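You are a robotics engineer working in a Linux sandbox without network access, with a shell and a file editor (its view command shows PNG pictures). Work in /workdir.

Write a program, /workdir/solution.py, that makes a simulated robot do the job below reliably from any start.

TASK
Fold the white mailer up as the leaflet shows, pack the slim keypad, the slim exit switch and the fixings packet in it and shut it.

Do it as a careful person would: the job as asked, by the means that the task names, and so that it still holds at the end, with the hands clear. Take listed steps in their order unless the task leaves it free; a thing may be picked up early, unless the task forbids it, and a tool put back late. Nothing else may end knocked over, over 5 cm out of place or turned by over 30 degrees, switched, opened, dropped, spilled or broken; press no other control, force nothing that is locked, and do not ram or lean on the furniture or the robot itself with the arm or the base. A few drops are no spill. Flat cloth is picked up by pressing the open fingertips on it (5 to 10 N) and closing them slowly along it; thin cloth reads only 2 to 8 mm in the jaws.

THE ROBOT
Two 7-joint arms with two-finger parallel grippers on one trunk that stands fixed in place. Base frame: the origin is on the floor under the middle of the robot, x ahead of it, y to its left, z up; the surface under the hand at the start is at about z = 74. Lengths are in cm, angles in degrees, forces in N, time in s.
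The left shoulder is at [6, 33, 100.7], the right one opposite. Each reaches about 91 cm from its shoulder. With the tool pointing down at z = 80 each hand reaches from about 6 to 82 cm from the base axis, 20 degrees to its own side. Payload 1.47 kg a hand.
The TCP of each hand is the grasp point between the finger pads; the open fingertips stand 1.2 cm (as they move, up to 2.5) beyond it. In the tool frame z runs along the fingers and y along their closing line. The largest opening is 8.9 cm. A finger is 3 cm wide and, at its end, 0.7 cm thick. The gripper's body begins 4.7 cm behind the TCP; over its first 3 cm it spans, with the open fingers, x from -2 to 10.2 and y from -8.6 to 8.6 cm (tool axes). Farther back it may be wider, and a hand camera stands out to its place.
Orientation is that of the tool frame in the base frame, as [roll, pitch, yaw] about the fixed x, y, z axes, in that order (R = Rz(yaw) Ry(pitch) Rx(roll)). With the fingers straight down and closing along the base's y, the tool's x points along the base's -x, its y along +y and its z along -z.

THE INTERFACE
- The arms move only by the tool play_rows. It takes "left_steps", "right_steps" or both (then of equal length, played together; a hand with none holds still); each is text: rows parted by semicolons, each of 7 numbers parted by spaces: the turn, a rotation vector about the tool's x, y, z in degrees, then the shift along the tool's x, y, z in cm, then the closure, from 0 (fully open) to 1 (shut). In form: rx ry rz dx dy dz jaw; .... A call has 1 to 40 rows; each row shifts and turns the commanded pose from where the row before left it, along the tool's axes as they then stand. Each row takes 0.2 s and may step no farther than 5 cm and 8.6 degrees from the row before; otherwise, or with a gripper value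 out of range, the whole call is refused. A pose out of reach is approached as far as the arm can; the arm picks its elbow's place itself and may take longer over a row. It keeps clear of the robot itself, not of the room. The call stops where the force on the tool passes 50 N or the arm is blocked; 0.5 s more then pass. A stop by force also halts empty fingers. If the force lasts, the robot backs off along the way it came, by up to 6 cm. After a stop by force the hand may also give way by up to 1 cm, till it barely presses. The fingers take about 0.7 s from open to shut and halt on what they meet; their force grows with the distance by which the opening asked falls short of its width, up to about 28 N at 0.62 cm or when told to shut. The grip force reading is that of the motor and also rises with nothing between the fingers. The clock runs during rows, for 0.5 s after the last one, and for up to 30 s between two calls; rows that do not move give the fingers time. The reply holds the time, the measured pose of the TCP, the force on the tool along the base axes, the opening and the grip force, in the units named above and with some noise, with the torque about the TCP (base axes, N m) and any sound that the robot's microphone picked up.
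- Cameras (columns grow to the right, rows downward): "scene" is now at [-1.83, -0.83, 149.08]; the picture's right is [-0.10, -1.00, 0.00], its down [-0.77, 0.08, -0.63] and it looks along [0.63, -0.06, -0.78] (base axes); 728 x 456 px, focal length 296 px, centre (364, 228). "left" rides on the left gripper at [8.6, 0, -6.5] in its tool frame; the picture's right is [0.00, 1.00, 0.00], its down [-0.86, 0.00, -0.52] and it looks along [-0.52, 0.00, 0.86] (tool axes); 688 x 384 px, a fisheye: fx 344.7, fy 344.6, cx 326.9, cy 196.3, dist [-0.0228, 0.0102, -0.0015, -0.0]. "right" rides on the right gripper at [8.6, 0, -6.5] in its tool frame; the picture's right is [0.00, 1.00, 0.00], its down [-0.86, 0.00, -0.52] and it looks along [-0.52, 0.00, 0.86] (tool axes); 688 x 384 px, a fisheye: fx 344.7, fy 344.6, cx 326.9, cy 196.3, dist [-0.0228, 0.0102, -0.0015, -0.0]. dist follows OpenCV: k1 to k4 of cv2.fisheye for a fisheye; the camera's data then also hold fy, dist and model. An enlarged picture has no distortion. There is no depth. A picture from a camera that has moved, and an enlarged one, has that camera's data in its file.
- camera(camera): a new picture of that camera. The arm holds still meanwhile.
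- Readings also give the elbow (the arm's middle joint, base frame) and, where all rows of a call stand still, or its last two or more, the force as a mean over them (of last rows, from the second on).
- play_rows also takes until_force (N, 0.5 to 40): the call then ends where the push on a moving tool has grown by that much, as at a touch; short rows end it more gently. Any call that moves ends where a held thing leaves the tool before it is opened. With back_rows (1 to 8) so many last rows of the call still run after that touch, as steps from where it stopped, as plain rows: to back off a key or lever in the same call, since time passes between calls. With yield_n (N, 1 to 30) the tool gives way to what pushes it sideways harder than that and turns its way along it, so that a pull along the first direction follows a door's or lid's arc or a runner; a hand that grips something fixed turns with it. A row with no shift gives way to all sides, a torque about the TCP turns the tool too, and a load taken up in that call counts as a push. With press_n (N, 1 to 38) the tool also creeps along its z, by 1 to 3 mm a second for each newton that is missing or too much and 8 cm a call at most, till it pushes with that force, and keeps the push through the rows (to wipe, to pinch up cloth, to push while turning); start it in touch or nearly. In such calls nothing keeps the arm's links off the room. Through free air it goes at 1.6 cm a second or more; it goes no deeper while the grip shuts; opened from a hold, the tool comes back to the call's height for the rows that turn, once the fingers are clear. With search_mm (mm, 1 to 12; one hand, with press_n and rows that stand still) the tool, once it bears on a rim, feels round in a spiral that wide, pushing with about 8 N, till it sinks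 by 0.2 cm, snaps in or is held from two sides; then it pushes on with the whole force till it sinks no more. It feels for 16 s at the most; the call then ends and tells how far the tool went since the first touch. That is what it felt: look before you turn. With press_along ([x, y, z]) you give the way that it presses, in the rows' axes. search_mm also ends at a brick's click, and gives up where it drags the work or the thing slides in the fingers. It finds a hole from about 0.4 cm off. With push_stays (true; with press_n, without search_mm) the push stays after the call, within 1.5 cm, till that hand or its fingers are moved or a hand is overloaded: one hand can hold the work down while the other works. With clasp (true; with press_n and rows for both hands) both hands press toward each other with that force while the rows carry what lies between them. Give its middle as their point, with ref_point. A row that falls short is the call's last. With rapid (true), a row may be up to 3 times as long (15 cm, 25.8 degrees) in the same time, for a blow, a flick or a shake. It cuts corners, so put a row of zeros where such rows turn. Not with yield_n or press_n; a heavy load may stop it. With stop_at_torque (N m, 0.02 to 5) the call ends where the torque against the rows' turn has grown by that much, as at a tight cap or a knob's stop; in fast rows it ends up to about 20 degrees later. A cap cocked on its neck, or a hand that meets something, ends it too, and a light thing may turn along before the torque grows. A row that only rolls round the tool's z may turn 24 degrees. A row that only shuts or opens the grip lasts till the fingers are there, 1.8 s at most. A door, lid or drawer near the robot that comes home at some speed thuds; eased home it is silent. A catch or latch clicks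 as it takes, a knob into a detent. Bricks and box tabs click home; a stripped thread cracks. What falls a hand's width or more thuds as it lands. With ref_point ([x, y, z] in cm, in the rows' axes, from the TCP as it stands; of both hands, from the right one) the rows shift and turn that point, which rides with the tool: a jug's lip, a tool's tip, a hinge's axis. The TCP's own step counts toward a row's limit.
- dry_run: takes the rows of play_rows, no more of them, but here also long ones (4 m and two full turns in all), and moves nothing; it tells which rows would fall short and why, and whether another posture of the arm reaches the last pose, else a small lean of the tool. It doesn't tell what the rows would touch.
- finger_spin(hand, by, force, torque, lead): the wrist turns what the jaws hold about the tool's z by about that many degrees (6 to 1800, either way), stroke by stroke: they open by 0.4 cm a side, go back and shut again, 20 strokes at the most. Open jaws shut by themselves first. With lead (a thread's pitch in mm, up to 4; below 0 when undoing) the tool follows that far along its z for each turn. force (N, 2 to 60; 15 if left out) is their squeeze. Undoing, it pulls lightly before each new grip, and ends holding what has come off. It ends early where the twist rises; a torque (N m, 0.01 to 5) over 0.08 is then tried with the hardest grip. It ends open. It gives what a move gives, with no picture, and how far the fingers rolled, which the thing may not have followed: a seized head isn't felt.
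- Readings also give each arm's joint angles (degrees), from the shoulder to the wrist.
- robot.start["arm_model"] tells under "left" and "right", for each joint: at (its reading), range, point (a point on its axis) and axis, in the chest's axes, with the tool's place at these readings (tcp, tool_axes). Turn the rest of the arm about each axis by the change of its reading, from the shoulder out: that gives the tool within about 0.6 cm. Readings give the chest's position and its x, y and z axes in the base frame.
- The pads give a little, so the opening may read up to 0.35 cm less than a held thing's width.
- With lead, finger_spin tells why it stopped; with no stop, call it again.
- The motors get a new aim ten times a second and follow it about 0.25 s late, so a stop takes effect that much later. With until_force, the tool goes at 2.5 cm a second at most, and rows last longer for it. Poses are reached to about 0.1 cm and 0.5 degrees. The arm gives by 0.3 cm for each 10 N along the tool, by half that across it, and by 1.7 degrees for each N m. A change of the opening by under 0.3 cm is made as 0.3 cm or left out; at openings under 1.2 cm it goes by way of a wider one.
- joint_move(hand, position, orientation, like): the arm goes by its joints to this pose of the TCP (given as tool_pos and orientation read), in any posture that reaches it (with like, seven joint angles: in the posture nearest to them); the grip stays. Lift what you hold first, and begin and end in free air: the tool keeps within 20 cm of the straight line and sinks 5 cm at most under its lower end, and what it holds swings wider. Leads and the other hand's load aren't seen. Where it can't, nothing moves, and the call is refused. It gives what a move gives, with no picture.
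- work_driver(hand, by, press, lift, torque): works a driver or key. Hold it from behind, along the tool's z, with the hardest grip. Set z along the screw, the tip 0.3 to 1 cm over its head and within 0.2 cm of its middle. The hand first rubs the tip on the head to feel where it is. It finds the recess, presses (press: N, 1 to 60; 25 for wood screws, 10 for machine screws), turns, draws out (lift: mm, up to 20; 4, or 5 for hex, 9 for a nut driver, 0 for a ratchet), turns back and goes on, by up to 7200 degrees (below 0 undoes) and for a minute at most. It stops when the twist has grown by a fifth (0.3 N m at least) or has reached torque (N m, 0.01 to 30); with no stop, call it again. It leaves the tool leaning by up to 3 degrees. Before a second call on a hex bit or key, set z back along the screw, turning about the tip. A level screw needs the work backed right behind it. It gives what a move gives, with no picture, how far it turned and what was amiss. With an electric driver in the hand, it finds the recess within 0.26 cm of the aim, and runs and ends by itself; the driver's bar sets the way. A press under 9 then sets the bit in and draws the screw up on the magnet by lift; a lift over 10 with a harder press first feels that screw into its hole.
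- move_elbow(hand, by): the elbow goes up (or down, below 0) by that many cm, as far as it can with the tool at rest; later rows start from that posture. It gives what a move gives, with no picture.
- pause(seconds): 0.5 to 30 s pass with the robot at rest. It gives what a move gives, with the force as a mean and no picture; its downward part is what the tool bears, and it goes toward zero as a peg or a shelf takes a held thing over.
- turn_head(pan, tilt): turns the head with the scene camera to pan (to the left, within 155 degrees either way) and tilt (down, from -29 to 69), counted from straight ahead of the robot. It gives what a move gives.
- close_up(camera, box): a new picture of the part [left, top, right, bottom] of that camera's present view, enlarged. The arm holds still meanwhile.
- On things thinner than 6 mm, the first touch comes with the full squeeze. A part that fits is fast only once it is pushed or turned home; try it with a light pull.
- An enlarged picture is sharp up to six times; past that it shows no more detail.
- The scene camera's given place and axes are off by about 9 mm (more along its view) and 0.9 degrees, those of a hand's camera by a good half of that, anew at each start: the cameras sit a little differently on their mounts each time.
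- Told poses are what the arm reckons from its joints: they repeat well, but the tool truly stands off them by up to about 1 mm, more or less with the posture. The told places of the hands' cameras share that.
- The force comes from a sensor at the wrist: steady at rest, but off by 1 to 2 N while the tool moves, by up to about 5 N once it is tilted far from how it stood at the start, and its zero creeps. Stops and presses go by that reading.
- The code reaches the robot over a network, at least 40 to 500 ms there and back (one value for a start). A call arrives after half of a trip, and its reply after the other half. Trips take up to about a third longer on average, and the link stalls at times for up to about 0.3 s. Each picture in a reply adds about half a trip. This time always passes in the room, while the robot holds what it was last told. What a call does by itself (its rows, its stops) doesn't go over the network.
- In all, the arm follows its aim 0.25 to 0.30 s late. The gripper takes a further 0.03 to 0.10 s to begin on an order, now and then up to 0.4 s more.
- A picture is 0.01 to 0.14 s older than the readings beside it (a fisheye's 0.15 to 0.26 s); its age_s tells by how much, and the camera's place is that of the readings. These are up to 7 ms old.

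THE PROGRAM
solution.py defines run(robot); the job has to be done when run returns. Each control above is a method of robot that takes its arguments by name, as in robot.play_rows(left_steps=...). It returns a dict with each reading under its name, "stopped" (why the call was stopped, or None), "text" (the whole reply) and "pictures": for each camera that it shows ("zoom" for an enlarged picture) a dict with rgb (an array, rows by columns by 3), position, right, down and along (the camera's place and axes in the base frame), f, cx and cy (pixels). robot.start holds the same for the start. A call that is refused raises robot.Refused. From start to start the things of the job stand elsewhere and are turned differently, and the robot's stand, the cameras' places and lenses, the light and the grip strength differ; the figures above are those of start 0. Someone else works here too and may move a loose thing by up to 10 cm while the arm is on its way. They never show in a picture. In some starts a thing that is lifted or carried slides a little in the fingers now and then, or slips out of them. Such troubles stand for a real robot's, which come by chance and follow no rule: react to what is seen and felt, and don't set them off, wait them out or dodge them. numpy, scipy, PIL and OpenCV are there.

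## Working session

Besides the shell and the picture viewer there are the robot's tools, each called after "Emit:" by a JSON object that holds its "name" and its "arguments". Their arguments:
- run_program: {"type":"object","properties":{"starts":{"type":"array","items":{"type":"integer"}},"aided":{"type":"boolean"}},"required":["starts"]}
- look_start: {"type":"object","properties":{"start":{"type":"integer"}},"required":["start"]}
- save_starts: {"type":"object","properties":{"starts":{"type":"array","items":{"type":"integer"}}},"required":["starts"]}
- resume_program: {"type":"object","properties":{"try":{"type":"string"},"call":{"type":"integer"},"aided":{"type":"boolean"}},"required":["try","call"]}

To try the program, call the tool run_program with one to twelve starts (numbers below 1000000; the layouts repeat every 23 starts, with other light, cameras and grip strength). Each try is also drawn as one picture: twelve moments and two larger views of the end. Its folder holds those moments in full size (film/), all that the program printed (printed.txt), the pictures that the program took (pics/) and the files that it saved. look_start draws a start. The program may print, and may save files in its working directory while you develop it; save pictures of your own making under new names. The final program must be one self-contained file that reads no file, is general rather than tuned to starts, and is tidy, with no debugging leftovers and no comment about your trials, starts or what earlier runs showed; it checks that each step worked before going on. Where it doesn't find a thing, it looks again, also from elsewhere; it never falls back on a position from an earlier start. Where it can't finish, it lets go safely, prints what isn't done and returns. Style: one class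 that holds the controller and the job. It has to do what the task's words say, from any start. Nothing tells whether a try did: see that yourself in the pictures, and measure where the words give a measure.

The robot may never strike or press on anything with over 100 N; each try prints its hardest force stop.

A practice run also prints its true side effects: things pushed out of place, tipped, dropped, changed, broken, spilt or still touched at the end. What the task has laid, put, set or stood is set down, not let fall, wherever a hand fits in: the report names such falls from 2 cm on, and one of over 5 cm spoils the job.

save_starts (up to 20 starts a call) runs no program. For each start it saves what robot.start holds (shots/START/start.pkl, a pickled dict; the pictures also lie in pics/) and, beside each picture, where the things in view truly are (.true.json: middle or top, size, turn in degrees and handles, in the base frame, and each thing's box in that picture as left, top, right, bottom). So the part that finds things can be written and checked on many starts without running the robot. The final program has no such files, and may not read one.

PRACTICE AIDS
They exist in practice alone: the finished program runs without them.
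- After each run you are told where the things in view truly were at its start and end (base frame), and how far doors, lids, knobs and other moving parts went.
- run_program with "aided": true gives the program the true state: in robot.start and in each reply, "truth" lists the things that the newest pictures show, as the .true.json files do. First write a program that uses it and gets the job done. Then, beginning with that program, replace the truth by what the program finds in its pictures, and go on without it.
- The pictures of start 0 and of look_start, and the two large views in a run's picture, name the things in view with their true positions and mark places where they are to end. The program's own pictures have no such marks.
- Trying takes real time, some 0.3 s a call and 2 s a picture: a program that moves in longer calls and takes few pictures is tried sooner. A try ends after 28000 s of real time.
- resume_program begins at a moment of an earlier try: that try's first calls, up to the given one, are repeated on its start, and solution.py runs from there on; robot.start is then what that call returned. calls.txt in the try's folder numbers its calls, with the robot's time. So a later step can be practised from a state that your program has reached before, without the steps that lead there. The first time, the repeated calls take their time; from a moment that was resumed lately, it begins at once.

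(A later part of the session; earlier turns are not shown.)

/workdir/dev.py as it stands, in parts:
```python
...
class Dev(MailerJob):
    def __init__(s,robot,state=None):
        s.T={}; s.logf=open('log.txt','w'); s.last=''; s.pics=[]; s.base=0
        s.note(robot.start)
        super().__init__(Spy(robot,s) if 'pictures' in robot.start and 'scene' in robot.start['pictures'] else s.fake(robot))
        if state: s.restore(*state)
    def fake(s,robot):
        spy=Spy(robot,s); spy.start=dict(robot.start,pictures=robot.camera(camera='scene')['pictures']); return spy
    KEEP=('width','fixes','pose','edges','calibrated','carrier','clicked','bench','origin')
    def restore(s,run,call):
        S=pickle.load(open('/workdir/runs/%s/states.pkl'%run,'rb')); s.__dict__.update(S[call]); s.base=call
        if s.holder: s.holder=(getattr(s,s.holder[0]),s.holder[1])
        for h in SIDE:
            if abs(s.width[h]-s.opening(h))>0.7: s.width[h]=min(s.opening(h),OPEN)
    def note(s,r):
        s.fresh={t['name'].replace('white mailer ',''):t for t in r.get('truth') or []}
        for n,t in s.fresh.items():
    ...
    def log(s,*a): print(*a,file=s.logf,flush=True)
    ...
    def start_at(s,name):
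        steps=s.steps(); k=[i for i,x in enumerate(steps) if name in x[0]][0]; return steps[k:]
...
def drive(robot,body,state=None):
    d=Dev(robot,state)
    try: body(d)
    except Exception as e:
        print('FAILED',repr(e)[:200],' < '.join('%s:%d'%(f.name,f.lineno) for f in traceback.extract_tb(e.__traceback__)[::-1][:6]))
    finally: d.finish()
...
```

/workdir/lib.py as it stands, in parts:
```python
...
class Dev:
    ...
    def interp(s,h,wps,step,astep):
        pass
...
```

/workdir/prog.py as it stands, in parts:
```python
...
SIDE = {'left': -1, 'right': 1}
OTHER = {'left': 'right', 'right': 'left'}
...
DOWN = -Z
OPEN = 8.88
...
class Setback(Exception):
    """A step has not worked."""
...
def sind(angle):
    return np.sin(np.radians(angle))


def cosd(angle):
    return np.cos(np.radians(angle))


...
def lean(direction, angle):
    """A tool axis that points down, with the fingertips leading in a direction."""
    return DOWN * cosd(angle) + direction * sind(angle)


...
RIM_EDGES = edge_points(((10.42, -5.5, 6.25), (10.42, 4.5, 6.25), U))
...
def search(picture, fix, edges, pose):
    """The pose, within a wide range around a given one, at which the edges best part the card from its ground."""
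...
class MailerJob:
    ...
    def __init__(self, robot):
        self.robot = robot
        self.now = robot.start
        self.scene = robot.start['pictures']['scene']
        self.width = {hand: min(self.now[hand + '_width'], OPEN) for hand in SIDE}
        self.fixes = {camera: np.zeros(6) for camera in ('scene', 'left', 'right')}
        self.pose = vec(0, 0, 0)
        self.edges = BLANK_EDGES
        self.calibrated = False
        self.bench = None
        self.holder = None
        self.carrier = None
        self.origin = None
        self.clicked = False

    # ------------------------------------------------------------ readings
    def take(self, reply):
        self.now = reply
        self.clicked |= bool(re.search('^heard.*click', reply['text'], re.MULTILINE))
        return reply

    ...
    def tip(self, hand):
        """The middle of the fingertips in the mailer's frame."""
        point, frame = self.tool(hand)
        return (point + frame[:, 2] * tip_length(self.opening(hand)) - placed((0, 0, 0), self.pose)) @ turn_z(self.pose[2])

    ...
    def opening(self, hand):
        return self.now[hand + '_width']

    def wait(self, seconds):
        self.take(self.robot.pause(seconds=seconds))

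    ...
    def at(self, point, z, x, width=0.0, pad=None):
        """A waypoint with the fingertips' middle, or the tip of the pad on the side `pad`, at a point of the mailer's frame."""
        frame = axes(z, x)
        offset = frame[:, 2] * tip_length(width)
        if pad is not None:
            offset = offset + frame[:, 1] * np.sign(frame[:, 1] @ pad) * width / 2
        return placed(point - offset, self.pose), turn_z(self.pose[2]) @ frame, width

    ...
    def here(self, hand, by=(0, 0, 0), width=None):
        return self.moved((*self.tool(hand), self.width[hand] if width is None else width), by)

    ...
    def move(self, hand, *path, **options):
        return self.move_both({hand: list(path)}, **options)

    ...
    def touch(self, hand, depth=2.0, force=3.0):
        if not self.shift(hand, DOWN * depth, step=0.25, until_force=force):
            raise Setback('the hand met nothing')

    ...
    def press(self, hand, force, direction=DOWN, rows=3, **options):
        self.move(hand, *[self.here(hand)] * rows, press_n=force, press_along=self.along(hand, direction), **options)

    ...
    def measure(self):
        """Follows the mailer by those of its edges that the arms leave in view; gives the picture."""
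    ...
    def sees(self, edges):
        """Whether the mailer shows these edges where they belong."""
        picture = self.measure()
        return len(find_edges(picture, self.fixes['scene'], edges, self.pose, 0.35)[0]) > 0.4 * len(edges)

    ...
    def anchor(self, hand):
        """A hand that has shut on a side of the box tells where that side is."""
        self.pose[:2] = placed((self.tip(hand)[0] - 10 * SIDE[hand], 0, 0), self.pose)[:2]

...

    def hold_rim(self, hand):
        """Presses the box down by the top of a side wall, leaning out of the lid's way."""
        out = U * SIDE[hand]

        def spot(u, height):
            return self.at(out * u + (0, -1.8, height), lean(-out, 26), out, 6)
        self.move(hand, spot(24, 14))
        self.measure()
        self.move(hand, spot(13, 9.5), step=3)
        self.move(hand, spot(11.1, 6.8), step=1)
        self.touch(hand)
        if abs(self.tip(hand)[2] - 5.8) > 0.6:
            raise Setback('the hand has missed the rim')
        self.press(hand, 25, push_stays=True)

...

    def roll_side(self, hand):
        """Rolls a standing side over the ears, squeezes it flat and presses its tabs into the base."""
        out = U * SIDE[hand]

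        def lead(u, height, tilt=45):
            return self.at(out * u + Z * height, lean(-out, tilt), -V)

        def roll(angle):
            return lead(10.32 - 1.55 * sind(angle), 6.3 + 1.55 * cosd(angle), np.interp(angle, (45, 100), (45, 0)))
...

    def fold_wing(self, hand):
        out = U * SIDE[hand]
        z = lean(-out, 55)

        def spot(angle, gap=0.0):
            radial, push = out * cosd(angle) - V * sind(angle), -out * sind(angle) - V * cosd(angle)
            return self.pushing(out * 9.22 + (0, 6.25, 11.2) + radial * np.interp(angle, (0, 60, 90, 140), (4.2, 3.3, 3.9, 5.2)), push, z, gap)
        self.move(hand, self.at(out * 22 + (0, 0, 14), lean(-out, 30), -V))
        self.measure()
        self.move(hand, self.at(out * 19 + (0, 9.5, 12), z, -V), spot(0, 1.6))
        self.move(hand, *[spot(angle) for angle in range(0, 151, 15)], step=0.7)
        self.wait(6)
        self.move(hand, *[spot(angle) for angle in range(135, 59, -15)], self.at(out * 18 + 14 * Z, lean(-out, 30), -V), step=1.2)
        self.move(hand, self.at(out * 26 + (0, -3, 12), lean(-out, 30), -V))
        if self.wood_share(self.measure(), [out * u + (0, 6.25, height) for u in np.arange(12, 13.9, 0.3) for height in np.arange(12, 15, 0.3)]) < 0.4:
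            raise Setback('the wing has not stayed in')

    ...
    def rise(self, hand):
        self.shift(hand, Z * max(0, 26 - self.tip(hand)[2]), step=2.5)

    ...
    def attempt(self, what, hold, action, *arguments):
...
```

```bash
cd /workdir && for s in 25 26 27 29 42; do echo -n "$s: "; grep -E 'raise_front/wait|raise_front:823' runs/051_start$s/log.txt | grep -oE ' M [-0-9. ]+|FW=[0-9]+' | tr '\n' ' '; echo; sed -n '/STEP raising the right side/,/roll_side:897/{p;/roll_side:897/q}' runs/051_start$s/log.txt | grep -E 'lift_edge/wait|pinch|hold_side' | cut -d'|' -f1 | sed -E 's/ t[0-9]+ ([a-z_]+\/)?/ /; s/ F\[.* M [-0-9. ]+ / /; s/ (LBE|LFE|RBE|RFE|RIW|RWT|ROW)=[0-9]+//g' | tr '\n' ';'; echo; done; for r in 043_start1 043_start14 043_start17 043_start19 043_start2 043_start9; do grep -E 'raise_front/wait|raise_front:8' runs/$r/log.txt | tail -4 | grep -oE ' M [-0-9. ]+|FW=[0-9]+' | tr '\n' ' '; echo; done
```

```text
25:  M 43.8 -7.3 -90.4  FW=129  M 43.8 -7.2 -90.5  FW=77 
323 wait:340 L[-8.2 1.7 0.2] BW=76 FW=74 ;334 transfer:435 L[-9.9 -0.3 8.5] BW=76 FW=74 ;335 pinch:725 L[-9.8 -0.3 4.4] BW=76 FW=74 ;336 pinch:727 L[-10.1 -0.3 1.5] BW=76 FW=74 ;337 touch:411 L[-10.0 -0.3 1.4] BW=76 FW=74 ;338 press:418 L[-9.9 -0.2 0.3] FW=86 ;
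26:  M 43.4 -6.8 -93.4  FW=134  M 43.4 -6.8 -93.4  FW=79 
210 wait:340 L[-8.2 2.0 0.2] BW=75 FW=76 ;221 transfer:435 L[-9.8 -0.2 8.5] BW=75 FW=76 ;222 pinch:725 L[-9.8 -0.1 4.5] BW=75 FW=76 ;223 pinch:727 L[-10.0 -0.0 1.4] BW=75 FW=76 ;224 touch:411 L[-9.9 -0.1 1.4] BW=76 FW=78 ;225 press:418 L[-9.9 0.0 0.3] BW=86 ;
27:  M 45.7 -7.9 -99.0   M 45.7 -7.9 -99.2  FW=54  M 45.8 -7.9 -99.5  FW=140  M 45.8 -7.9 -99.5  FW=84 
212 wait:340 L[-8.3 2.0 0.2] BW=76 FW=80 ;223 transfer:435 L[-10.0 0.1 8.5] BW=75 FW=80 ;224 pinch:725 L[-9.8 0.1 4.6] BW=75 FW=80 ;225 pinch:727 L[-10.0 0.0 1.3] BW=75 FW=80 ;226 touch:411 L[-10.0 0.1 1.3] BW=76 FW=81 ;227 press:418 L[-9.9 0.2 0.3] BW=86 ;
29:  M 44.1 -7.8 -89.3  FW=135  M 44.1 -7.8 -89.2  FW=80 
190 wait:340 L[-8.3 2.1 0.1] BW=76 ;201 transfer:435 L[-10.0 -0.1 8.5] BW=76 FW=77 ;202 pinch:725 L[-9.8 -0.1 4.5] BW=76 FW=77 ;203 pinch:727 L[-10.2 -0.0 1.4] BW=76 FW=77 ;204 touch:411 L[-10.0 -0.0 1.3] BW=76 FW=78 ;205 press:418 L[-9.9 0.1 0.2] BW=87 ;
42:  M 46.2 -5.6 -103.4   M 46.3 -5.6 -103.9  FW=47  M 46.3 -5.6 -104.2  FW=140  M 46.3 -5.6 -104.2  FW=84 
260 wait:340 L[-8.3 2.1 0.1] BW=75 FW=81 ;271 transfer:435 L[-9.8 0.2 8.6] BW=75 FW=81 ;272 pinch:725 L[-9.8 0.1 4.5] BW=75 FW=81 ;273 pinch:727 L[-10.0 0.1 1.4] BW=75 FW=81 ;274 touch:411 L[-10.0 0.2 1.3] BW=76 FW=82 ;275 press:418 L[-9.9 0.2 0.3] BW=86 ;
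 M 43.7 -8.0 -89.6  FW=134  M 43.7 -8.0 -89.5  FW=134  M 43.7 -8.0 -89.6  FW=80  M 43.7 -8.0 -89.5  FW=80 
 M 43.5 -7.0 -93.4  FW=135  M 43.5 -7.0 -93.2  FW=136  M 43.5 -7.0 -93.2  FW=81  M 43.5 -6.9 -93.3  FW=81 
 M 43.8 -7.2 -89.8  FW=135  M 43.8 -7.2 -89.8  FW=136  M 43.8 -7.2 -89.8  FW=81  M 43.8 -7.2 -89.8  FW=81 
 M 43.6 -6.2 -92.6  FW=134  M 43.6 -6.2 -92.6  FW=134  M 43.6 -6.2 -92.6  FW=80  M 43.6 -6.2 -92.5  FW=80 
 M 43.6 -7.4 -88.7  FW=135  M 43.6 -7.4 -88.6  FW=136  M 43.6 -7.4 -88.5  FW=81  M 43.6 -7.4 -88.5  FW=81 
 M 43.4 -7.1 -88.5  FW=134  M 43.5 -7.1 -88.3  FW=134  M 43.5 -7.1 -88.3  FW=80  M 43.5 -7.1 -88.3  FW=80 
```

```bash
cd /workdir && cp prog.py prog_v2.py && python - <<'E'
s=open('prog.py').read()
a=s.index('    def roll_side(self, hand):'); b=s.index('    def fold_wing(self, hand):')
new='''    def curl_side(self, hand):
        """Rolls a standing side over the ears with shut fingers, and opens them astride it."""
        out, holder = U * SIDE[hand], OTHER[hand]

        def lead(u, height, tilt=45, width=0):
            return self.at(out * u + Z * height, lean(-out, tilt), -V, width)

        def roll(angle):
            return lead(10.32 - 1.55 * sind(angle), 6.3 + 1.55 * cosd(angle), np.interp(angle, (45, 100), (45, 0)))
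        self.move(hand, lead(17, 6.5), step=2)
        self.move(hand, lead(13, 7.4), lead(11.2, 7.7), step=1)
        self.move(hand, *[roll(angle) for angle in (10, 25, 45, 60, 75, 90, 100)], step=0.4, turn=4)
        self.press(hand, 11, rows=5)
        if self.tip(hand)[2] > 6.3:
            # The side rests on an end wall that leans in: the held ears are let rise.
            self.move(hand, lead(9, 7.4, 0), step=0.4)
            self.move(holder, *[self.here(holder, width=self.opening(holder) + 0.8)] * 8, press_n=26, push_stays=True)
            self.move(hand, roll(100), step=0.4)
            self.press(hand, 14, rows=8)
        self.wait(12)
        self.move(hand, *[lead(8.8 + width / 10, 7.4, 0, width) for width in range(7)], step=0.5)
        self.progress.add('creased')
        self.move(hand, lead(9.4, 5, 0, 6), step=0.4)

    def gather_side(self, hand):
        """Gets the fingers astride a side that was rolled before and may have sprung open."""
        out = U * SIDE[hand]

        def spot(u, height, tilt, width=OPEN):
            return self.at(out * u + Z * height, lean(-out, tilt), -V, width, out)
        self.move(hand, spot(24, 6, 45), spot(20, 2, 45), step=2)
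        self.move(hand, spot(15, 2, 45), spot(12.5, 3.3, 45), spot(10.7, 4.2, 45), spot(10.7, 4.2, 35, 6), spot(10.7, 4.2, 0, 5.5), step=0.6, turn=4)

    def roll_side(self, hand):
        """Rolls a side in, squeezes it flat and draws its tabs down into the base."""
        out = U * SIDE[hand]

        def astride(height, width, u=10):
            return self.at(out * u + Z * height, DOWN, -V, width)

        def squeeze(width, height=1.1):
            return astride(height, width, 10.48 - width / 2)
        self.move(hand, self.at(out * 26 + Z * 6.5, lean(-out, 45), -V))
        self.measure()
        self.anchor(OTHER[hand])
        (self.gather_side if 'creased' in self.progress else self.curl_side)(hand)
        if self.move(hand, squeeze(4.2, 3.7), squeeze(4.2), step=0.4, until_force=25):
            raise Setback('the side does not give way')
        self.move(hand, *[squeeze(width) for width in np.linspace(4.2, 1.3, 11)], squeeze(1.3), squeeze(1.3))
        for height, width in ((1.1, 0.85), (1.8, 0.7), (2.5, 0.5)):
            if self.opening(hand) > 2.5:
                raise Setback('the side has not rolled in')
            self.move(hand, astride(height, 1.5), *[astride(height, width)] * 6)
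            self.press(hand, 32, rows=10)
            self.move(hand, *[astride(0.6, 1.1)] * 6, *[astride(0.6, 1.5)] * 6)
            if 'click' in self.progress:
                break
        else:
            raise Setback('the tabs do not click home')
        self.move(hand, *[astride(1, 4)] * 3, astride(9, 4), astride(9, 0), astride(7.2, 0))
        self.touch(hand, force=4)
        self.press(hand, 12, rows=6)
        self.press(hand, 25, rows=6)
        self.move(hand, self.here(hand, 3 * Z), self.at(out * 24 + 14 * Z, DOWN, -V, 4))
        rim = RIM_EDGES[RIM_EDGES[:, 0] @ out > 0]
        if not self.sees(rim):
            raise Setback('the rolled side has sprung open')
        self.edges = np.r_[self.edges, rim]

'''
s=s[:a]+new+s[b:]
s=s.replace("        self.origin = None\n        self.clicked = False\n","        self.origin = None\n        self.progress = set()\n")
s=s.replace("        self.clicked |= bool(re.search('^heard.*click', reply['text'], re.MULTILINE))\n","        self.progress.update(re.findall('^heard.*(click)', reply['text'], re.MULTILINE))\n")
s=s.replace("        self.clicked = False\n        for again","        self.progress = set()\n        for again")
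open('prog.py','w').write(s)
d=open('dev.py').read().replace("'clicked'","'progress'")
open('dev.py','w').write(d)
E
grep -n clicked prog.py; cat > solution.py <<'E'
import sys; sys.path.insert(0,'/workdir')
from dev import *
def body(d):
    d.exact=1
    d.attempt(*d.start_at('rolling the right')[0])
def run(robot): drive(robot,body,('051_start27',220))
E
cat > rl.sh <<'E'
#!/bin/bash
# rl.sh run [from] : roll log
cut -d'|' -f1 /workdir/runs/$1/log.txt | sed -n "/${2:-curl_side\|gather_side}/,\$p" | sed -E 's/ t[0-9]+ ([a-z_]+\/)?/ /; s/STOP stopped in row ([0-9]+) .*held thing.*/held\1/; s/ (LBE|LFE|RBE|RFE|L|TF|RLW|LLW)=[-0-9.]+//g; s/ M [-0-9. ]+ / /' | grep -v -E 'settle_posture|rise:' | cut -c1-160
E
chmod +x rl.sh
```

```text
(no output)
```

Emit:
{"name": "resume_program", "arguments": {"try": "051_start27", "call": 219, "aided": true}}

```text
start 27: the program ran to its end; ended at 668 s after 31 calls; force stops 0; side effects: mb box is still touched; mb box left front ear is still touched; mb box left back ear is still touched; mb box left side is still touched; picture: runs/053_start27/film.png
truly, at the start (base frame, cm): white mailer middle [52.4, -5.8, 74.1], turned -53.0 degrees; slim keypad middle [65.2, 32.7, 74.8], turned -139.0 degrees; white mailer inside top [52.7, -5.6, 74.3], turned -53.0 degrees; slim exit switch middle [53.7, -42.8, 74.8], turned 80.0 degrees; fixings packet middle [68.8, -33.7, 74.8], turned -17.0 degrees; white mailer left inner wall middle [40.3, 10.2, 74.1], turned to 0.0 degrees (shut 90.0, open 0.0); white mailer left wall top middle [42.3, 7.6, 74.1], turned to 0.0 degrees (shut 90.0, open 0.0); white mailer left back ear middle [52.0, 9.8, 74.1], turned to 0.0 degrees (shut 90.0, open 0.0); white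 mailer left outer wall middle [44.3, 4.9, 74.1], turned to 0.0 degrees (shut 90.0, open 0.0); white mailer left lid wing middle [60.1, 14.4, 74.1], turned to 0.0 degrees (shut 90.0, open 0.0); white mailer left front ear middle [37.5, -1.1, 74.1], turned to -0.0 degrees (shut 90.0, open 0.0); white mailer right front ear middle [52.8, -21.5, 74.1], turned to -0.0 degrees (shut 90.0, open 0.0); white mailer back wall middle [59.8, -0.3, 74.1], turned to -0.0 degrees (shut 90.0, open 0.0); white mailer front wall middle [45.1, -11.4, 74.1], turned to 0.0 degrees (shut 90.0, open 0.0); white mailer lid middle [67.0, 5.2, 74.1], turned to -0.0 degrees (shut 90.0, open 0.0); white mailer right outer wall middle [60.5, -16.5, 74.1], turned to 0.0 degrees (shut 90.0, open 0.0)
truly, at the end (base frame, cm): white mailer middle [46.2, -8.3, 74.2], turned -99.0 degrees; slim keypad middle [65.2, 32.7, 74.8], turned -139.0 degrees; white mailer inside top [46.6, -8.3, 74.3], turned -99.0 degrees; slim exit switch middle [53.7, -42.8, 74.8], turned 80.0 degrees; fixings packet middle [67.4, -40.3, 74.8], turned 90.0 degrees; white mailer left back ear middle [51.2, 1.0, 77.2], turned to 91.2 degrees (shut 90.0, open 0.0); white mailer left front ear middle [44.3, 2.1, 77.2], turned to 91.0 degrees (shut 90.0, open 0.0); white mailer left outer wall middle [48.3, 5.0, 74.1], turned to 0.0 degrees (shut 90.0, open 0.0); white mailer left wall top middle [48.9, 8.3, 74.2], turned to 0.2 degrees (shut 90.0, open 0.0); white mailer left inner wall middle [49.4, 11.6, 74.2], turned to 0.2 degrees (shut 90.0, open 0.0); white mailer back wall middle [52.4, -9.3, 77.2], turned to 87.8 degrees (shut 90.0, open 0.0); white mailer front wall middle [40.0, -7.3, 77.2], turned to 87.8 degrees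 (shut 90.0, open 0.0); white mailer left lid wing middle [54.5, 2.0, 86.3], turned to 0.0 degrees (shut 90.0, open 0.0); white mailer right lid wing middle [50.8, -20.6, 86.4], turned to 0.0 degrees (shut 90.0, open 0.0); white mailer lid middle [52.6, -9.3, 86.2], turned to 0.6 degrees (shut 90.0, open 0.0); white mailer right wall top middle [44.6, -18.2, 80.3], turned to 89.8 degrees (shut 90.0, open 0.0)
truly, parts that move: white mailer left inner wall turns from 90 (shut) to 0 (open) degrees: 0 at the start, 0 to 0.2 on the way, 0.2 at the end; white mailer left wall top turns from 90 (shut) to 0 (open) degrees: 0 at the start, 0 to 0.2 on the way, 0.2 at the end; white mailer left back ear turns from 90 (shut) to 0 (open) degrees: 0 at the start, 0 to 91.2 on the way, 91.2 at the end; white mailer left outer wall turns from 90 (shut) to 0 (open) degrees: 0 at the start, 0 to 0.3 on the way, 0 at the end; white mailer left lid wing turns from 90 (shut) to 0 (open) degrees: 0 at the start, 0 to 0.1 on the way, 0 at the end; white mailer left front ear turns from 90 (shut) to 0 (open) degrees: -0 at the start, -0 to 91 on the way, 91 at the end; white mailer right front ear turns from 90 (shut) to 0 (open) degrees: -0 at the start, -0 to 90.1 on the way, 90.1 at the end; white mailer back wall turns from 90 (shut) to 0 (open) degrees: -0 at the start, -0 to 87.8 on the way, 87.8 at the end
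```

```bash
cd /workdir && ./rl.sh 053_start27 | head -50
```

```text
229 curl_side:891 R[17.1 -0.0 6.5] F[-0.0 -0.5 -0.3] w0.00 g23 RIW=6.1 ROW=44.8 RWT=13.3 
230 curl_side:892 R[11.3 0.1 7.8] F[1.4 0.2 -0.1] w0.00 g23 RIW=6.1 ROW=82.6 RWT=14.1 
231 curl_side:893 R[8.8 -0.0 6.6] F[3.7 -2.6 12.3] w0.00 g22 RIW=20.5 ROW=90.1 RWT=70.9 
232 press:418 R[8.8 -0.0 6.6] F[4.3 -2.4 11.5] w0.00 g22 RIW=20.1 ROW=89.7 RWT=73.1 
233 curl_side:897 R[9.1 -0.0 7.0] F[0.4 -0.7 2.9] w0.00 g23 RIW=13.0 ROW=88.5 RWT=64.4 
234 curl_side:898 L[-9.9 0.1 0.2] F[-3.3 -5.5 22.7] w1.20 g1 RIW=13.0 ROW=88.5 RWT=64.4 
235 curl_side:899 R[8.6 -0.0 6.5] F[0.8 -3.3 10.4] w0.00 g22 RIW=18.6 ROW=90.3 RWT=76.6 
236 press:418 R[8.6 -0.0 6.1] F[0.6 -2.9 12.0] w0.00 g23 RIW=17.7 ROW=90.4 RWT=89.7 
237 wait:340 L[-9.8 0.2 0.2] F[-4.3 -5.3 26.1] w1.20 g2 R[8.6 -0.0 6.0] F[-0.4 -1.9 9.1] w0.00 g22 RIW=14.4 ROW=90.3 RWT=98.6 
238 curl_side:902 R[9.5 0.0 7.0] F[0.5 -0.2 0.9] w6.05 g0 RIW=10.3 ROW=85.2 RWT=79.5 
239 curl_side:904 R[9.3 0.0 5.2] F[-0.1 -0.2 4.0] w6.07 g1 RIW=37.1 ROW=87.2 RWT=75.3 
240 roll_side:928 R[8.5 -0.1 0.9] F[-1.2 -0.7 0.8] w4.21 g1 FW=84.8 RIW=57.4 ROW=88.5 RWT=90.2 
241 roll_side:930 R[9.7 -0.0 1.1] F[-2.3 0.3 -0.1] w1.61 g9 RIW=100.2 ROW=89.3 RWT=72.7 
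242 roll_side:934 R[10.0 0.0 1.0] F[-0.7 0.8 -0.1] w0.97 g2 RIW=103.4 ROW=89.7 RWT=76.9 
243 press:418 R[9.8 0.0 0.2] F[8.3 -6.7 31.8] w1.24 g10 BW=87.6 RIW=98.8 ROW=89.9 RWT=81.4 heard: click, click 
244 roll_side:936 R[9.7 -0.1 0.1] F[-1.0 -1.5 16.1] w1.77 g5 FW=87.8 RIW=98.5 ROW=89.6 RWT=81.6 
245 roll_side:941 R[10.2 -0.1 6.5] F[0.9 -0.5 2.2] w0.00 g20 RIW=97.5 ROW=90.4 RWT=81.7 
246 touch:411 R[10.2 -0.1 6.5] F[1.0 -2.0 2.8] w0.00 g20 RIW=97.5 ROW=89.6 RWT=81.8 
247 press:418 R[10.1 -0.1 6.4] F[2.0 -3.3 11.3] w0.00 g20 RIW=97.4 ROW=90.4 RWT=81.8 
248 press:418 R[10.1 -0.1 6.4] F[4.5 -6.8 24.7] w0.00 g22 RIW=89.5 ROW=90.4 RWT=89.8 
249 roll_side:945 R[24.0 -0.1 12.9] F[-0.2 -0.7 0.4] w4.00 g0 BW=87.8 FW=87.8 RWT=89.8 
   SEE roll_side/sees:539 measure  err u 0.04 v -0.02 yaw 0.3
```

```bash
cd /workdir && python - <<'E'
s=open('prog.py').read()
s=s.replace('''        out, holder = U * SIDE[hand], OTHER[hand]

        def lead''','''        out = U * SIDE[hand]

        def lead''')
s=s.replace('''            # The side rests on an end wall that leans in: the held ears are let rise.
''','')
s=s.replace('''            self.move(holder, *[self.here(holder, width=self.opening(holder) + 0.8)] * 8, press_n=26, push_stays=True)
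''','''            self.slacken(OTHER[hand])
''')
s=s.replace('''                break
        else:
            raise Setback('the tabs do not click home')''','''                break
            self.slacken(OTHER[hand])
        else:
            raise Setback('the tabs do not click home')''')
s=s.replace('''    def hold_rim(self, hand):''','''    def slacken(self, hand):
        """Keeps the box down but lets the held ears rise, so that no wall leans in under the other side."""
        self.move(hand, *[self.here(hand, width=1.3)] * 8, press_n=26, push_stays=True)

    def hold_rim(self, hand):''')
open('prog.py','w').write(s)
E
cat > solution.py <<'E'
import sys; sys.path.insert(0,'/workdir')
from dev import *
def body(d):
    d.exact=1
    p=d.press; n=[0]
    def press(hand,force,*a,**k):
        p(hand,force,*a,**k)
        if force==32 and not n[0] and 'click' not in d.progress: n[0]=1; raise Setback('test')
    d.press=press
    sl=d.slacken; d.slacken=lambda h: n[0] and sl(h)
    d.attempt(*d.start_at('rolling the right')[0])
def run(robot): drive(robot,body,('051_start27',220))
E
```

```text
(no output)
```

Emit:
{"name": "resume_program", "arguments": {"try": "051_start27", "call": 219, "aided": true}}

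```text
start 27: the program ran to its end; ended at 1053 s after 188 calls; force stops 0; side effects: none; picture: runs/054_start27/film.png
truly, at the start (base frame, cm): white mailer middle [52.4, -5.8, 74.1], turned -53.0 degrees; slim keypad middle [65.2, 32.7, 74.8], turned -139.0 degrees; white mailer inside top [52.7, -5.6, 74.3], turned -53.0 degrees; slim exit switch middle [53.7, -42.8, 74.8], turned 80.0 degrees; fixings packet middle [68.8, -33.7, 74.8], turned -17.0 degrees; white mailer left inner wall middle [40.3, 10.2, 74.1], turned to 0.0 degrees (shut 90.0, open 0.0); white mailer left wall top middle [42.3, 7.6, 74.1], turned to 0.0 degrees (shut 90.0, open 0.0); white mailer left back ear middle [52.0, 9.8, 74.1], turned to 0.0 degrees (shut 90.0, open 0.0); white mailer left outer wall middle [44.3, 4.9, 74.1], turned to 0.0 degrees (shut 90.0, open 0.0); white mailer left lid wing middle [60.1, 14.4, 74.1], turned to 0.0 degrees (shut 90.0, open 0.0); white mailer left front ear middle [37.5, -1.1, 74.1], turned to -0.0 degrees (shut 90.0, open 0.0); white mailer right front ear middle [52.8, -21.5, 74.1], turned to -0.0 degrees (shut 90.0, open 0.0); white mailer back wall middle [59.8, -0.3, 74.1], turned to -0.0 degrees (shut 90.0, open 0.0); white mailer front wall middle [45.1, -11.4, 74.1], turned to 0.0 degrees (shut 90.0, open 0.0); white mailer lid middle [67.0, 5.2, 74.1], turned to -0.0 degrees (shut 90.0, open 0.0); white mailer right outer wall middle [60.5, -16.5, 74.1], turned to 0.0 degrees (shut 90.0, open 0.0)
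truly, at the end (base frame, cm): white mailer middle [47.0, -9.6, 74.1], turned -97.0 degrees; slim keypad middle [65.2, 32.7, 74.8], turned -139.0 degrees; white mailer inside top [47.4, -9.6, 74.3], turned -97.0 degrees; slim exit switch middle [53.7, -42.8, 74.8], turned 80.0 degrees; fixings packet middle [67.4, -40.3, 74.8], turned 90.0 degrees; white mailer right wall top middle [45.3, -23.5, 79.3], turned to 45.6 degrees (shut 90.0, open 0.0); white mailer right lid wing middle [54.0, -22.0, 86.1], turned to 0.0 degrees (shut 90.0, open 0.0); white mailer right inner wall middle [45.7, -20.6, 80.3], turned to 68.5 degrees (shut 90.0, open 0.0); white mailer right outer wall middle [45.5, -21.7, 76.6], turned to 51.8 degrees (shut 90.0, open 0.0); white mailer right front ear middle [42.0, -19.3, 77.3], turned to 85.9 degrees (shut 90.0, open 0.0); white mailer right back ear middle [49.8, -20.3, 77.5], turned to 84.2 degrees (shut 90.0, open 0.0)
truly, parts that move: white mailer left inner wall turns from 90 (shut) to 0 (open) degrees: 0 at the start, 0 to 0.2 on the way, 0.2 at the end; white mailer left wall top turns from 90 (shut) to 0 (open) degrees: 0 at the start, 0 to 0.2 on the way, 0.2 at the end; white mailer left back ear turns from 90 (shut) to 0 (open) degrees: 0 at the start, 0 to 92 on the way, 83.9 at the end; white mailer left outer wall turns from 90 (shut) to 0 (open) degrees: 0 at the start, 0 to 4.3 on the way, 0 at the end; white mailer left lid wing turns from 90 (shut) to 0 (open) degrees: 0 at the start, 0 to 0.1 on the way, 0 at the end; white mailer left front ear turns from 90 (shut) to 0 (open) degrees: -0 at the start, -0 to 92 on the way, 86.1 at the end; white mailer right front ear turns from 90 (shut) to 0 (open) degrees: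 -0 at the start, -0 to 90 on the way, 85.9 at the end; white mailer back wall turns from 90 (shut) to 0 (open) degrees: -0 at the start, -0 to 90.2 on the way, 79 at the end
Setback in rolling the right side in: test.
Setback in rolling the right side in: the tabs do not click home.
Setback in rolling the right side in: the tabs do not click home.
Setback in rolling the right side in: the tabs do not click home.
Setback in rolling the right side in: the tabs do not click home.
```

```bash
cd /workdir && ./rl.sh 054_start27 'roll_side:93' | grep -v transfer | head -50
```

```text
239 roll_side:931 R[8.4 0.0 1.0] F[-0.1 -0.4 1.6] w4.21 g1 BW=88.1 FW=91.3 RIW=66.1 ROW=88.8 RWT=81.0 
240 roll_side:933 R[9.6 0.0 1.0] F[-2.3 -0.2 -0.6] w1.68 g11 RIW=98.2 ROW=89.3 RWT=73.8 
241 roll_side:937 R[10.0 0.1 1.1] F[-0.3 0.6 -0.7] w0.97 g3 RIW=110.7 ROW=90.0 RWT=69.4 
242 press:418 R[9.9 0.1 0.2] F[8.7 -6.1 33.2] w1.15 g10 BW=88.2 RIW=110.8 ROW=90.0 RWT=68.9 
RETREAT Setback('test')
243 back_off:760 R[10.1 -0.0 9.1] F[0.2 -0.6 0.4] w4.53 g0 RIW=63.3 ROW=51.3 RWT=46.6 
244 back_off:760 L[-10.2 -0.0 9.1] F[0.0 -0.1 -0.5] w4.49 g0 RIW=63.2 ROW=51.0 RWT=46.5 
   SEE find_again:1082 measure  err u 0.04 v 0.04 yaw -0.2
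257 pinch:725 L[-9.9 0.1 4.5] F[0.2 0.1 -0.4] w4.53 g0 BW=79.3 FW=83.8 
258 pinch:727 L[-10.0 0.1 1.4] F[-0.4 -0.1 2.0] w0.32 g25 BW=79.2 FW=83.7 
259 touch:411 L[-10.0 0.1 1.3] F[0.0 -0.2 -0.4] w0.32 g25 BW=81.1 FW=85.7 
260 press:418 L[-9.9 0.1 0.3] F[-6.6 -7.0 26.4] w0.32 g25 BW=90.2 FW=92.2 
261 roll_side:927 R[25.9 -0.1 6.5] F[0.7 -0.2 -0.1] w0.00 g23 BW=90.2 FW=92.2 ROW=50.4 RWT=46.5 
   SEE roll_side:928 measure  err u 0.10 v 0.08 yaw 0.3
   SEE roll_side:929 anchor  err u 0.05 v 0.07 yaw 0.3
263 gather_side:915 R[16.9 0.1 5.1] F[0.3 -0.0 0.1] w8.88 g0 RIW=63.2 ROW=50.4 RWT=46.5 
264 gather_side:916 R[7.9 -0.0 4.3] F[1.7 -1.0 1.0] w5.45 g1 FW=91.7 RIW=76.2 ROW=88.3 RWT=43.4 
265 roll_side:931 R[8.3 0.0 1.1] F[-0.6 -1.1 0.7] w4.23 g1 BW=90.2 FW=91.5 RIW=90.0 ROW=89.9 RWT=54.5 
266 roll_side:933 R[9.8 -0.0 1.0] F[2.4 0.6 0.6] w1.29 g2 RIW=112.5 ROW=90.4 RWT=63.3 
267 roll_side:937 R[10.0 -0.1 1.2] F[2.6 -1.5 0.8] w0.97 g2 RIW=114.6 ROW=90.2 RWT=65.3 
268 press:418 R[9.9 -0.0 0.2] F[11.0 -6.8 32.1] w1.29 g10 RIW=113.6 ROW=90.1 RWT=65.9 
269 roll_side:939 R[9.7 0.1 0.1] F[0.5 -0.1 17.6] w1.73 g5 FW=91.4 RIW=112.1 ROW=90.0 RWT=65.9 
270 slacken:739 L[-9.9 -0.1 0.2] F[-2.9 -3.0 23.0] w1.45 g2 FW=91.3 RIW=112.1 ROW=90.0 RWT=66.0 
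271 roll_side:937 R[10.0 -0.3 0.8] F[-0.7 0.8 -0.7] w0.97 g4 FW=91.3 LOW=1.2 RIW=112.7 ROW=90.1 RWT=67.2 held2
272 roll_side:937 R[9.9 -0.3 1.6] F[-2.2 -3.0 -2.5] w1.13 g10 FW=91.3 LOW=3.5 RIW=112.7 ROW=90.1 RWT=67.2 
273 press:418 R[9.9 -0.2 0.2] F[13.4 -10.7 30.8] w1.03 g10 FW=91.3 RIW=112.3 ROW=90.1 RWT=67.5 
274 roll_side:939 R[9.6 -0.0 0.2] F[4.4 -4.4 20.5] w1.79 g8 FW=91.0 RIW=105.5 ROW=89.5 RWT=68.0 
275 slacken:739 L[-9.9 0.0 0.2] F[-2.7 -3.3 25.8] w1.47 g3 FW=91.0 RIW=105.5 ROW=89.5 RWT=68.0 
276 roll_side:937 R[10.0 -0.2 1.5] F[-3.1 -0.2 -1.3] w0.92 g19 FW=90.5 LOW=1.4 RIW=111.4 ROW=90.0 RWT=68.6 
277 press:418 R[10.0 -0.1 0.3] F[9.4 -6.7 32.1] w0.92 g12 FW=90.4 RIW=110.1 ROW=90.4 RWT=70.0 
278 roll_side:939 R[9.8 0.0 0.3] F[3.3 0.2 22.8] w1.36 g9 FW=89.5 RIW=107.9 ROW=89.7 RWT=67.8 
279 slacken:739 L[-9.9 0.1 0.1] F[-2.6 -3.4 25.8] w1.47 g3 FW=89.5 RIW=107.9 ROW=89.7 RWT=67.9 
RETREAT Setback('the tabs do not click home')
280 back_off:760 R[9.9 -0.2 9.3] F[0.1 -0.8 0.8] w4.53 g0 RIW=67.4 ROW=51.9 RWT=46.5 
281 back_off:760 L[-10.2 -0.2 8.8] F[0.2 -0.2 -0.5] w4.49 g0 RIW=67.3 ROW=51.6 RWT=46.4 
   SEE find_again:1082 measure  err u 0.04 v 0.01 yaw 0.3
294 pinch:725 L[-10.0 -0.1 4.5] F[0.2 0.0 -0.4] w4.55 g0 BW=78.9 FW=83.8 
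295 pinch:727 L[-10.1 -0.0 1.3] F[0.3 -0.2 -0.4] w0.32 g25 BW=78.7 FW=83.6 
296 touch:411 L[-10.0 -0.0 1.3] F[0.0 -0.1 -0.5] w0.32 g25 BW=80.6 FW=85.4 
297 press:418 L[-10.0 -0.0 0.3] F[-7.3 -7.0 25.6] w0.32 g26 BW=89.4 FW=92.2 
298 roll_side:927 R[25.9 0.1 6.4] F[0.0 -0.1 0.3] w0.00 g20 BW=89.4 FW=92.2 ROW=50.9 RWT=46.4 
   SEE roll_side:928 measure  err u 0.07 v 0.03 yaw 0.4
   SEE roll_side:929 anchor  err u 0.02 v 0.03 yaw 0.4
300 gather_side:915 R[16.9 0.1 5.2] F[0.4 -0.1 0.2] w8.88 g0 RIW=67.2 ROW=50.9 RWT=46.4 
301 gather_side:916 R[8.1 -0.1 4.2] F[3.9 -1.8 2.5] w5.52 g2 RIW=83.0 ROW=86.6 RWT=38.7 
302 roll_side:931 R[8.5 0.1 1.2] F[3.3 -0.8 3.1] w4.07 g3 BW=89.4 FW=91.5 RIW=94.7 ROW=90.4 RWT=51.6 
303 roll_side:933 R[9.8 -0.1 0.9] F[4.1 -0.4 1.4] w1.36 g3 RIW=112.3 ROW=90.1 RWT=62.8 
304 roll_side:937 R[10.0 -0.1 1.1] F[4.4 -0.0 0.6] w0.97 g3 RIW=116.1 ROW=90.3 RWT=63.4 
305 press:418 R[9.9 0.0 0.2] F[12.1 -6.6 31.4] w1.29 g11 RIW=115.3 ROW=90.2 RWT=64.0 
306 roll_side:939 R[9.7 0.1 0.1] F[1.2 -1.2 17.5] w1.79 g6 FW=91.4 RIW=114.6 ROW=90.2 RWT=64.2 
```

```bash
cd /workdir && python - <<'E'
s=open('prog.py').read()
old='''        self.move(hand, spot(24, 6, 45), spot(20, 2, 45), step=2)
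'''
assert old in s
s=s.replace(old,'''        self.slacken(OTHER[hand])
'''+old)
open('prog.py','w').write(s)
E
sed -i 's/    d.exact=1/    d.exact=1; prog.TRIES=2/' solution.py; cat solution.py | head -5
```

```text
import sys; sys.path.insert(0,'/workdir')
from dev import *
def body(d):
    d.exact=1; prog.TRIES=2
    p=d.press; n=[0]
```

Emit:
{"name": "resume_program", "arguments": {"try": "051_start27", "call": 219, "aided": true}}

```text
start 27: the program ran to its end; ended at 774 s after 74 calls; force stops 0; side effects: none; picture: runs/055_start27/film.png
truly, at the start (base frame, cm): white mailer middle [52.4, -5.8, 74.1], turned -53.0 degrees; slim keypad middle [65.2, 32.7, 74.8], turned -139.0 degrees; white mailer inside top [52.7, -5.6, 74.3], turned -53.0 degrees; slim exit switch middle [53.7, -42.8, 74.8], turned 80.0 degrees; fixings packet middle [68.8, -33.7, 74.8], turned -17.0 degrees; white mailer left inner wall middle [40.3, 10.2, 74.1], turned to 0.0 degrees (shut 90.0, open 0.0); white mailer left wall top middle [42.3, 7.6, 74.1], turned to 0.0 degrees (shut 90.0, open 0.0); white mailer left back ear middle [52.0, 9.8, 74.1], turned to 0.0 degrees (shut 90.0, open 0.0); white mailer left outer wall middle [44.3, 4.9, 74.1], turned to 0.0 degrees (shut 90.0, open 0.0); white mailer left lid wing middle [60.1, 14.4, 74.1], turned to 0.0 degrees (shut 90.0, open 0.0); white mailer left front ear middle [37.5, -1.1, 74.1], turned to -0.0 degrees (shut 90.0, open 0.0); white mailer right front ear middle [52.8, -21.5, 74.1], turned to -0.0 degrees (shut 90.0, open 0.0); white mailer back wall middle [59.8, -0.3, 74.1], turned to -0.0 degrees (shut 90.0, open 0.0); white mailer front wall middle [45.1, -11.4, 74.1], turned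 to 0.0 degrees (shut 90.0, open 0.0); white mailer lid middle [67.0, 5.2, 74.1], turned to -0.0 degrees (shut 90.0, open 0.0); white mailer right outer wall middle [60.5, -16.5, 74.1], turned to 0.0 degrees (shut 90.0, open 0.0)
truly, at the end (base frame, cm): white mailer middle [46.4, -8.6, 74.1], turned -98.0 degrees; slim keypad middle [65.2, 32.7, 74.8], turned -139.0 degrees; white mailer inside top [46.8, -8.6, 74.3], turned -98.0 degrees; slim exit switch middle [53.7, -42.8, 74.8], turned 80.0 degrees; fixings packet middle [67.4, -40.3, 74.8], turned 90.0 degrees; white mailer right lid wing middle [52.2, -21.0, 86.3], turned to 0.0 degrees (shut 90.0, open 0.0); white mailer right wall top middle [45.0, -18.5, 80.4], turned to 71.0 degrees (shut 90.0, open 0.0); white mailer right front ear middle [41.2, -17.9, 77.4], turned to 89.6 degrees (shut 90.0, open 0.0); white mailer right outer wall middle [44.9, -18.8, 77.2], turned to 89.8 degrees (shut 90.0, open 0.0); white mailer right inner wall middle [45.0, -18.1, 77.5], turned to 108.0 degrees (shut 90.0, open 0.0); white mailer right back ear middle [48.7, -19.0, 77.4], turned to 89.6 degrees (shut 90.0, open 0.0)
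truly, parts that move: white mailer left inner wall turns from 90 (shut) to 0 (open) degrees: 0 at the start, 0 to 0.2 on the way, 0.2 at the end; white mailer left wall top turns from 90 (shut) to 0 (open) degrees: 0 at the start, 0 to 0.2 on the way, 0.2 at the end; white mailer left back ear turns from 90 (shut) to 0 (open) degrees: 0 at the start, 0 to 91.7 on the way, 83.9 at the end; white mailer left outer wall turns from 90 (shut) to 0 (open) degrees: 0 at the start, 0 to 2.9 on the way, -0 at the end; white mailer left lid wing turns from 90 (shut) to 0 (open) degrees: 0 at the start, 0 to 0.1 on the way, 0 at the end; white mailer left front ear turns from 90 (shut) to 0 (open) degrees: -0 at the start, -0 to 91.7 on the way, 86.1 at the end; white mailer right front ear turns from 90 (shut) to 0 (open) degrees: -0 at the start, -0 to 90 on the way, 89.6 at the end; white mailer back wall turns from 90 (shut) to 0 (open) degrees: -0 at the start, -0 to 90.7 on the way, 83.3 at the end
Setback in rolling the right side in: test.
Setback in rolling the right side in: the tabs do not click home.
```

```bash
cd /workdir && r=$(ls runs | tail -1); echo $r; ./rl.sh $r 'anchor' | sed -n '/RETREAT/,$p' | sed -n '/slacken/,$p' | grep -v transfer | head -24
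```

```text
055_start27
264 slacken:739 L[-9.8 -0.0 0.2] F[-4.1 -7.0 24.5] w1.45 g2 BW=80.4 FW=84.4 ROW=50.3 RWT=48.1 
265 gather_side:916 R[16.8 0.1 5.2] F[0.3 0.0 0.2] w8.88 g0 FW=84.2 RIW=63.9 ROW=50.3 RWT=48.1 
266 gather_side:917 R[8.0 0.0 4.3] F[1.0 -0.9 0.6] w5.45 g1 RIW=68.1 ROW=88.1 RWT=51.4 
267 roll_side:932 R[8.5 -0.0 1.2] F[3.5 0.1 3.7] w4.07 g3 FW=83.4 RIW=92.9 ROW=89.7 RWT=53.2 
268 roll_side:934 R[9.7 -0.1 0.9] F[1.3 0.4 0.6] w1.63 g9 FW=83.5 RIW=114.9 ROW=89.8 RWT=57.3 
269 roll_side:938 R[10.0 -0.1 1.1] F[1.5 -1.9 0.8] w0.97 g2 FW=83.5 RIW=118.7 ROW=90.4 RWT=60.7 
270 press:418 R[10.0 0.1 0.3] F[-0.3 -0.1 0.0] w0.92 g2 FW=83.4 RIW=116.6 ROW=90.3 RWT=63.1 held3
271 press:418 R[9.8 0.0 0.2] F[8.3 -5.2 32.2] w1.24 g9 FW=83.4 RIW=115.3 ROW=90.2 RWT=64.2 
272 roll_side:940 R[9.7 0.0 0.0] F[-1.5 0.2 16.4] w1.79 g4 FW=83.4 RIW=114.3 ROW=90.1 RWT=64.8 
273 slacken:739 L[-9.9 -0.0 0.2] F[-2.3 -4.4 24.7] w1.45 g2 FW=83.4 RIW=114.3 ROW=90.1 RWT=64.8 
274 roll_side:938 R[10.0 -0.4 0.9] F[-0.4 0.7 -0.1] w0.97 g5 FW=83.4 RIW=113.6 ROW=90.1 RWT=66.3 held2
275 roll_side:938 R[10.1 -0.2 1.8] F[3.0 -2.1 0.5] w0.92 g8 RIW=112.6 ROW=90.1 RWT=67.3 
276 press:418 R[10.0 0.0 0.3] F[11.3 -4.6 30.9] w0.92 g8 FW=83.4 RIW=108.4 ROW=90.1 RWT=71.6 
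277 roll_side:940 R[9.7 0.1 0.1] F[2.7 3.5 17.4] w1.77 g8 BW=83.3 RIW=108.1 ROW=89.8 RWT=70.8 
278 slacken:739 L[-9.8 -0.1 0.2] F[-2.9 -5.0 26.5] w1.47 g3 BW=83.3 RIW=108.1 ROW=89.8 RWT=70.8 
279 roll_side:938 R[10.0 -0.6 1.5] F[-0.8 -1.8 -0.5] w0.97 g19 FW=83.4 LOW=0.9 RIW=109.1 ROW=89.9 RWT=71.0 held2
280 roll_side:938 R[9.9 -0.6 2.2] F[-1.8 -3.5 -4.2] w0.99 g19 FW=83.4 LOW=2.9 RIW=109.4 ROW=89.9 RWT=70.6 
281 press:418 R[10.0 -0.4 0.3] F[14.5 -7.7 32.4] w0.92 g13 FW=83.4 RIW=108.2 ROW=90.3 RWT=71.9 
282 roll_side:940 R[9.6 -0.3 0.1] F[5.7 -0.9 18.0] w1.96 g14 FW=83.4 RIW=108.0 ROW=89.8 RWT=71.0 
283 slacken:739 L[-9.8 -0.0 0.2] F[-0.9 -2.5 25.1] w1.45 g3 FW=83.4 RIW=108.0 ROW=89.8 RWT=71.0 
RETREAT Setback('the tabs do not click home')
284 back_off:760 R[9.6 -0.7 9.4] F[-0.1 -0.9 0.7] w4.49 g0 RIW=108.0 ROW=89.8 RWT=71.0 
285 back_off:760 L[-10.3 -0.2 8.8] F[0.3 0.0 -0.4] w4.44 g0 RIW=108.0 ROW=89.8 RWT=71.0 
```

```bash
cd /workdir && python - <<'E'
s=open('prog.py').read()
old='''                break
            self.slacken(OTHER[hand])
        else:
            raise Setback('the tabs do not click home')
'''
assert old in s
s=s.replace(old,'''                break
''')
old='''        rim = RIM_EDGES[RIM_EDGES[:, 0] @ out > 0]
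        if not self.sees(rim):
            raise Setback('the rolled side has sprung open')
'''
assert old in s
s=s.replace(old,'''        rim = RIM_EDGES[RIM_EDGES[:, 0] @ out > 0]
        if 'click' not in self.progress or not self.sees(rim):
            raise Setback('the tabs have not clicked home')
''')
open('prog.py','w').write(s)
E
sed -i 's/prog.TRIES=2/prog.TRIES=3/' solution.py
```

```text
(no output)
```

Emit:
{"name": "resume_program", "arguments": {"try": "051_start27", "call": 219, "aided": true}}

```text
start 27: the program ran to its end; ended at 859 s after 115 calls; force stops 0; side effects: none; picture: runs/056_start27/film.png
truly, at the start (base frame, cm): white mailer middle [52.4, -5.8, 74.1], turned -53.0 degrees; slim keypad middle [65.2, 32.7, 74.8], turned -139.0 degrees; white mailer inside top [52.7, -5.6, 74.3], turned -53.0 degrees; slim exit switch middle [53.7, -42.8, 74.8], turned 80.0 degrees; fixings packet middle [68.8, -33.7, 74.8], turned -17.0 degrees; white mailer left inner wall middle [40.3, 10.2, 74.1], turned to 0.0 degrees (shut 90.0, open 0.0); white mailer left wall top middle [42.3, 7.6, 74.1], turned to 0.0 degrees (shut 90.0, open 0.0); white mailer left back ear middle [52.0, 9.8, 74.1], turned to 0.0 degrees (shut 90.0, open 0.0); white mailer left outer wall middle [44.3, 4.9, 74.1], turned to 0.0 degrees (shut 90.0, open 0.0); white mailer left lid wing middle [60.1, 14.4, 74.1], turned to 0.0 degrees (shut 90.0, open 0.0); white mailer left front ear middle [37.5, -1.1, 74.1], turned to -0.0 degrees (shut 90.0, open 0.0); white mailer right front ear middle [52.8, -21.5, 74.1], turned to -0.0 degrees (shut 90.0, open 0.0); white mailer back wall middle [59.8, -0.3, 74.1], turned to -0.0 degrees (shut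 90.0, open 0.0); white mailer front wall middle [45.1, -11.4, 74.1], turned to 0.0 degrees (shut 90.0, open 0.0); white mailer lid middle [67.0, 5.2, 74.1], turned to -0.0 degrees (shut 90.0, open 0.0); white mailer right outer wall middle [60.5, -16.5, 74.1], turned to 0.0 degrees (shut 90.0, open 0.0)
truly, at the end (base frame, cm): white mailer middle [46.5, -8.9, 74.1], turned -98.0 degrees; slim keypad middle [65.2, 32.7, 74.8], turned -139.0 degrees; white mailer inside top [46.9, -8.9, 74.3], turned -98.0 degrees; slim exit switch middle [53.7, -42.8, 74.8], turned 80.0 degrees; fixings packet middle [67.4, -40.3, 74.8], turned 90.0 degrees; white mailer right wall top middle [44.5, -22.8, 79.3], turned to 42.9 degrees (shut 90.0, open 0.0); white mailer right lid wing middle [53.3, -21.4, 86.1], turned to 0.0 degrees (shut 90.0, open 0.0); white mailer right inner wall middle [44.9, -19.9, 80.4], turned to 70.6 degrees (shut 90.0, open 0.0); white mailer right outer wall middle [44.8, -21.0, 76.6], turned to 51.6 degrees (shut 90.0, open 0.0); white mailer right front ear middle [41.3, -18.4, 77.4], turned to 85.9 degrees (shut 90.0, open 0.0); white mailer right back ear middle [49.1, -19.6, 77.5], turned to 84.2 degrees (shut 90.0, open 0.0)
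truly, parts that move: white mailer left inner wall turns from 90 (shut) to 0 (open) degrees: 0 at the start, 0 to 0.2 on the way, 0.2 at the end; white mailer left wall top turns from 90 (shut) to 0 (open) degrees: 0 at the start, 0 to 0.2 on the way, 0.2 at the end; white mailer left back ear turns from 90 (shut) to 0 (open) degrees: 0 at the start, 0 to 91.5 on the way, 83.9 at the end; white mailer left outer wall turns from 90 (shut) to 0 (open) degrees: 0 at the start, 0 to 3.1 on the way, 0 at the end; white mailer left lid wing turns from 90 (shut) to 0 (open) degrees: 0 at the start, 0 to 0.1 on the way, 0 at the end; white mailer left front ear turns from 90 (shut) to 0 (open) degrees: -0 at the start, -0 to 91.5 on the way, 86.1 at the end; white mailer right front ear turns from 90 (shut) to 0 (open) degrees: -0 at the start, -0 to 90 on the way, 85.9 at the end; white mailer back wall turns from 90 (shut) to 0 (open) degrees: -0 at the start, -0 to 90.3 on the way, 78.8 at the end
Setback in rolling the right side in: test.
Setback in rolling the right side in: the tabs have not clicked home.
Setback in rolling the right side in: the tabs have not clicked home.
```

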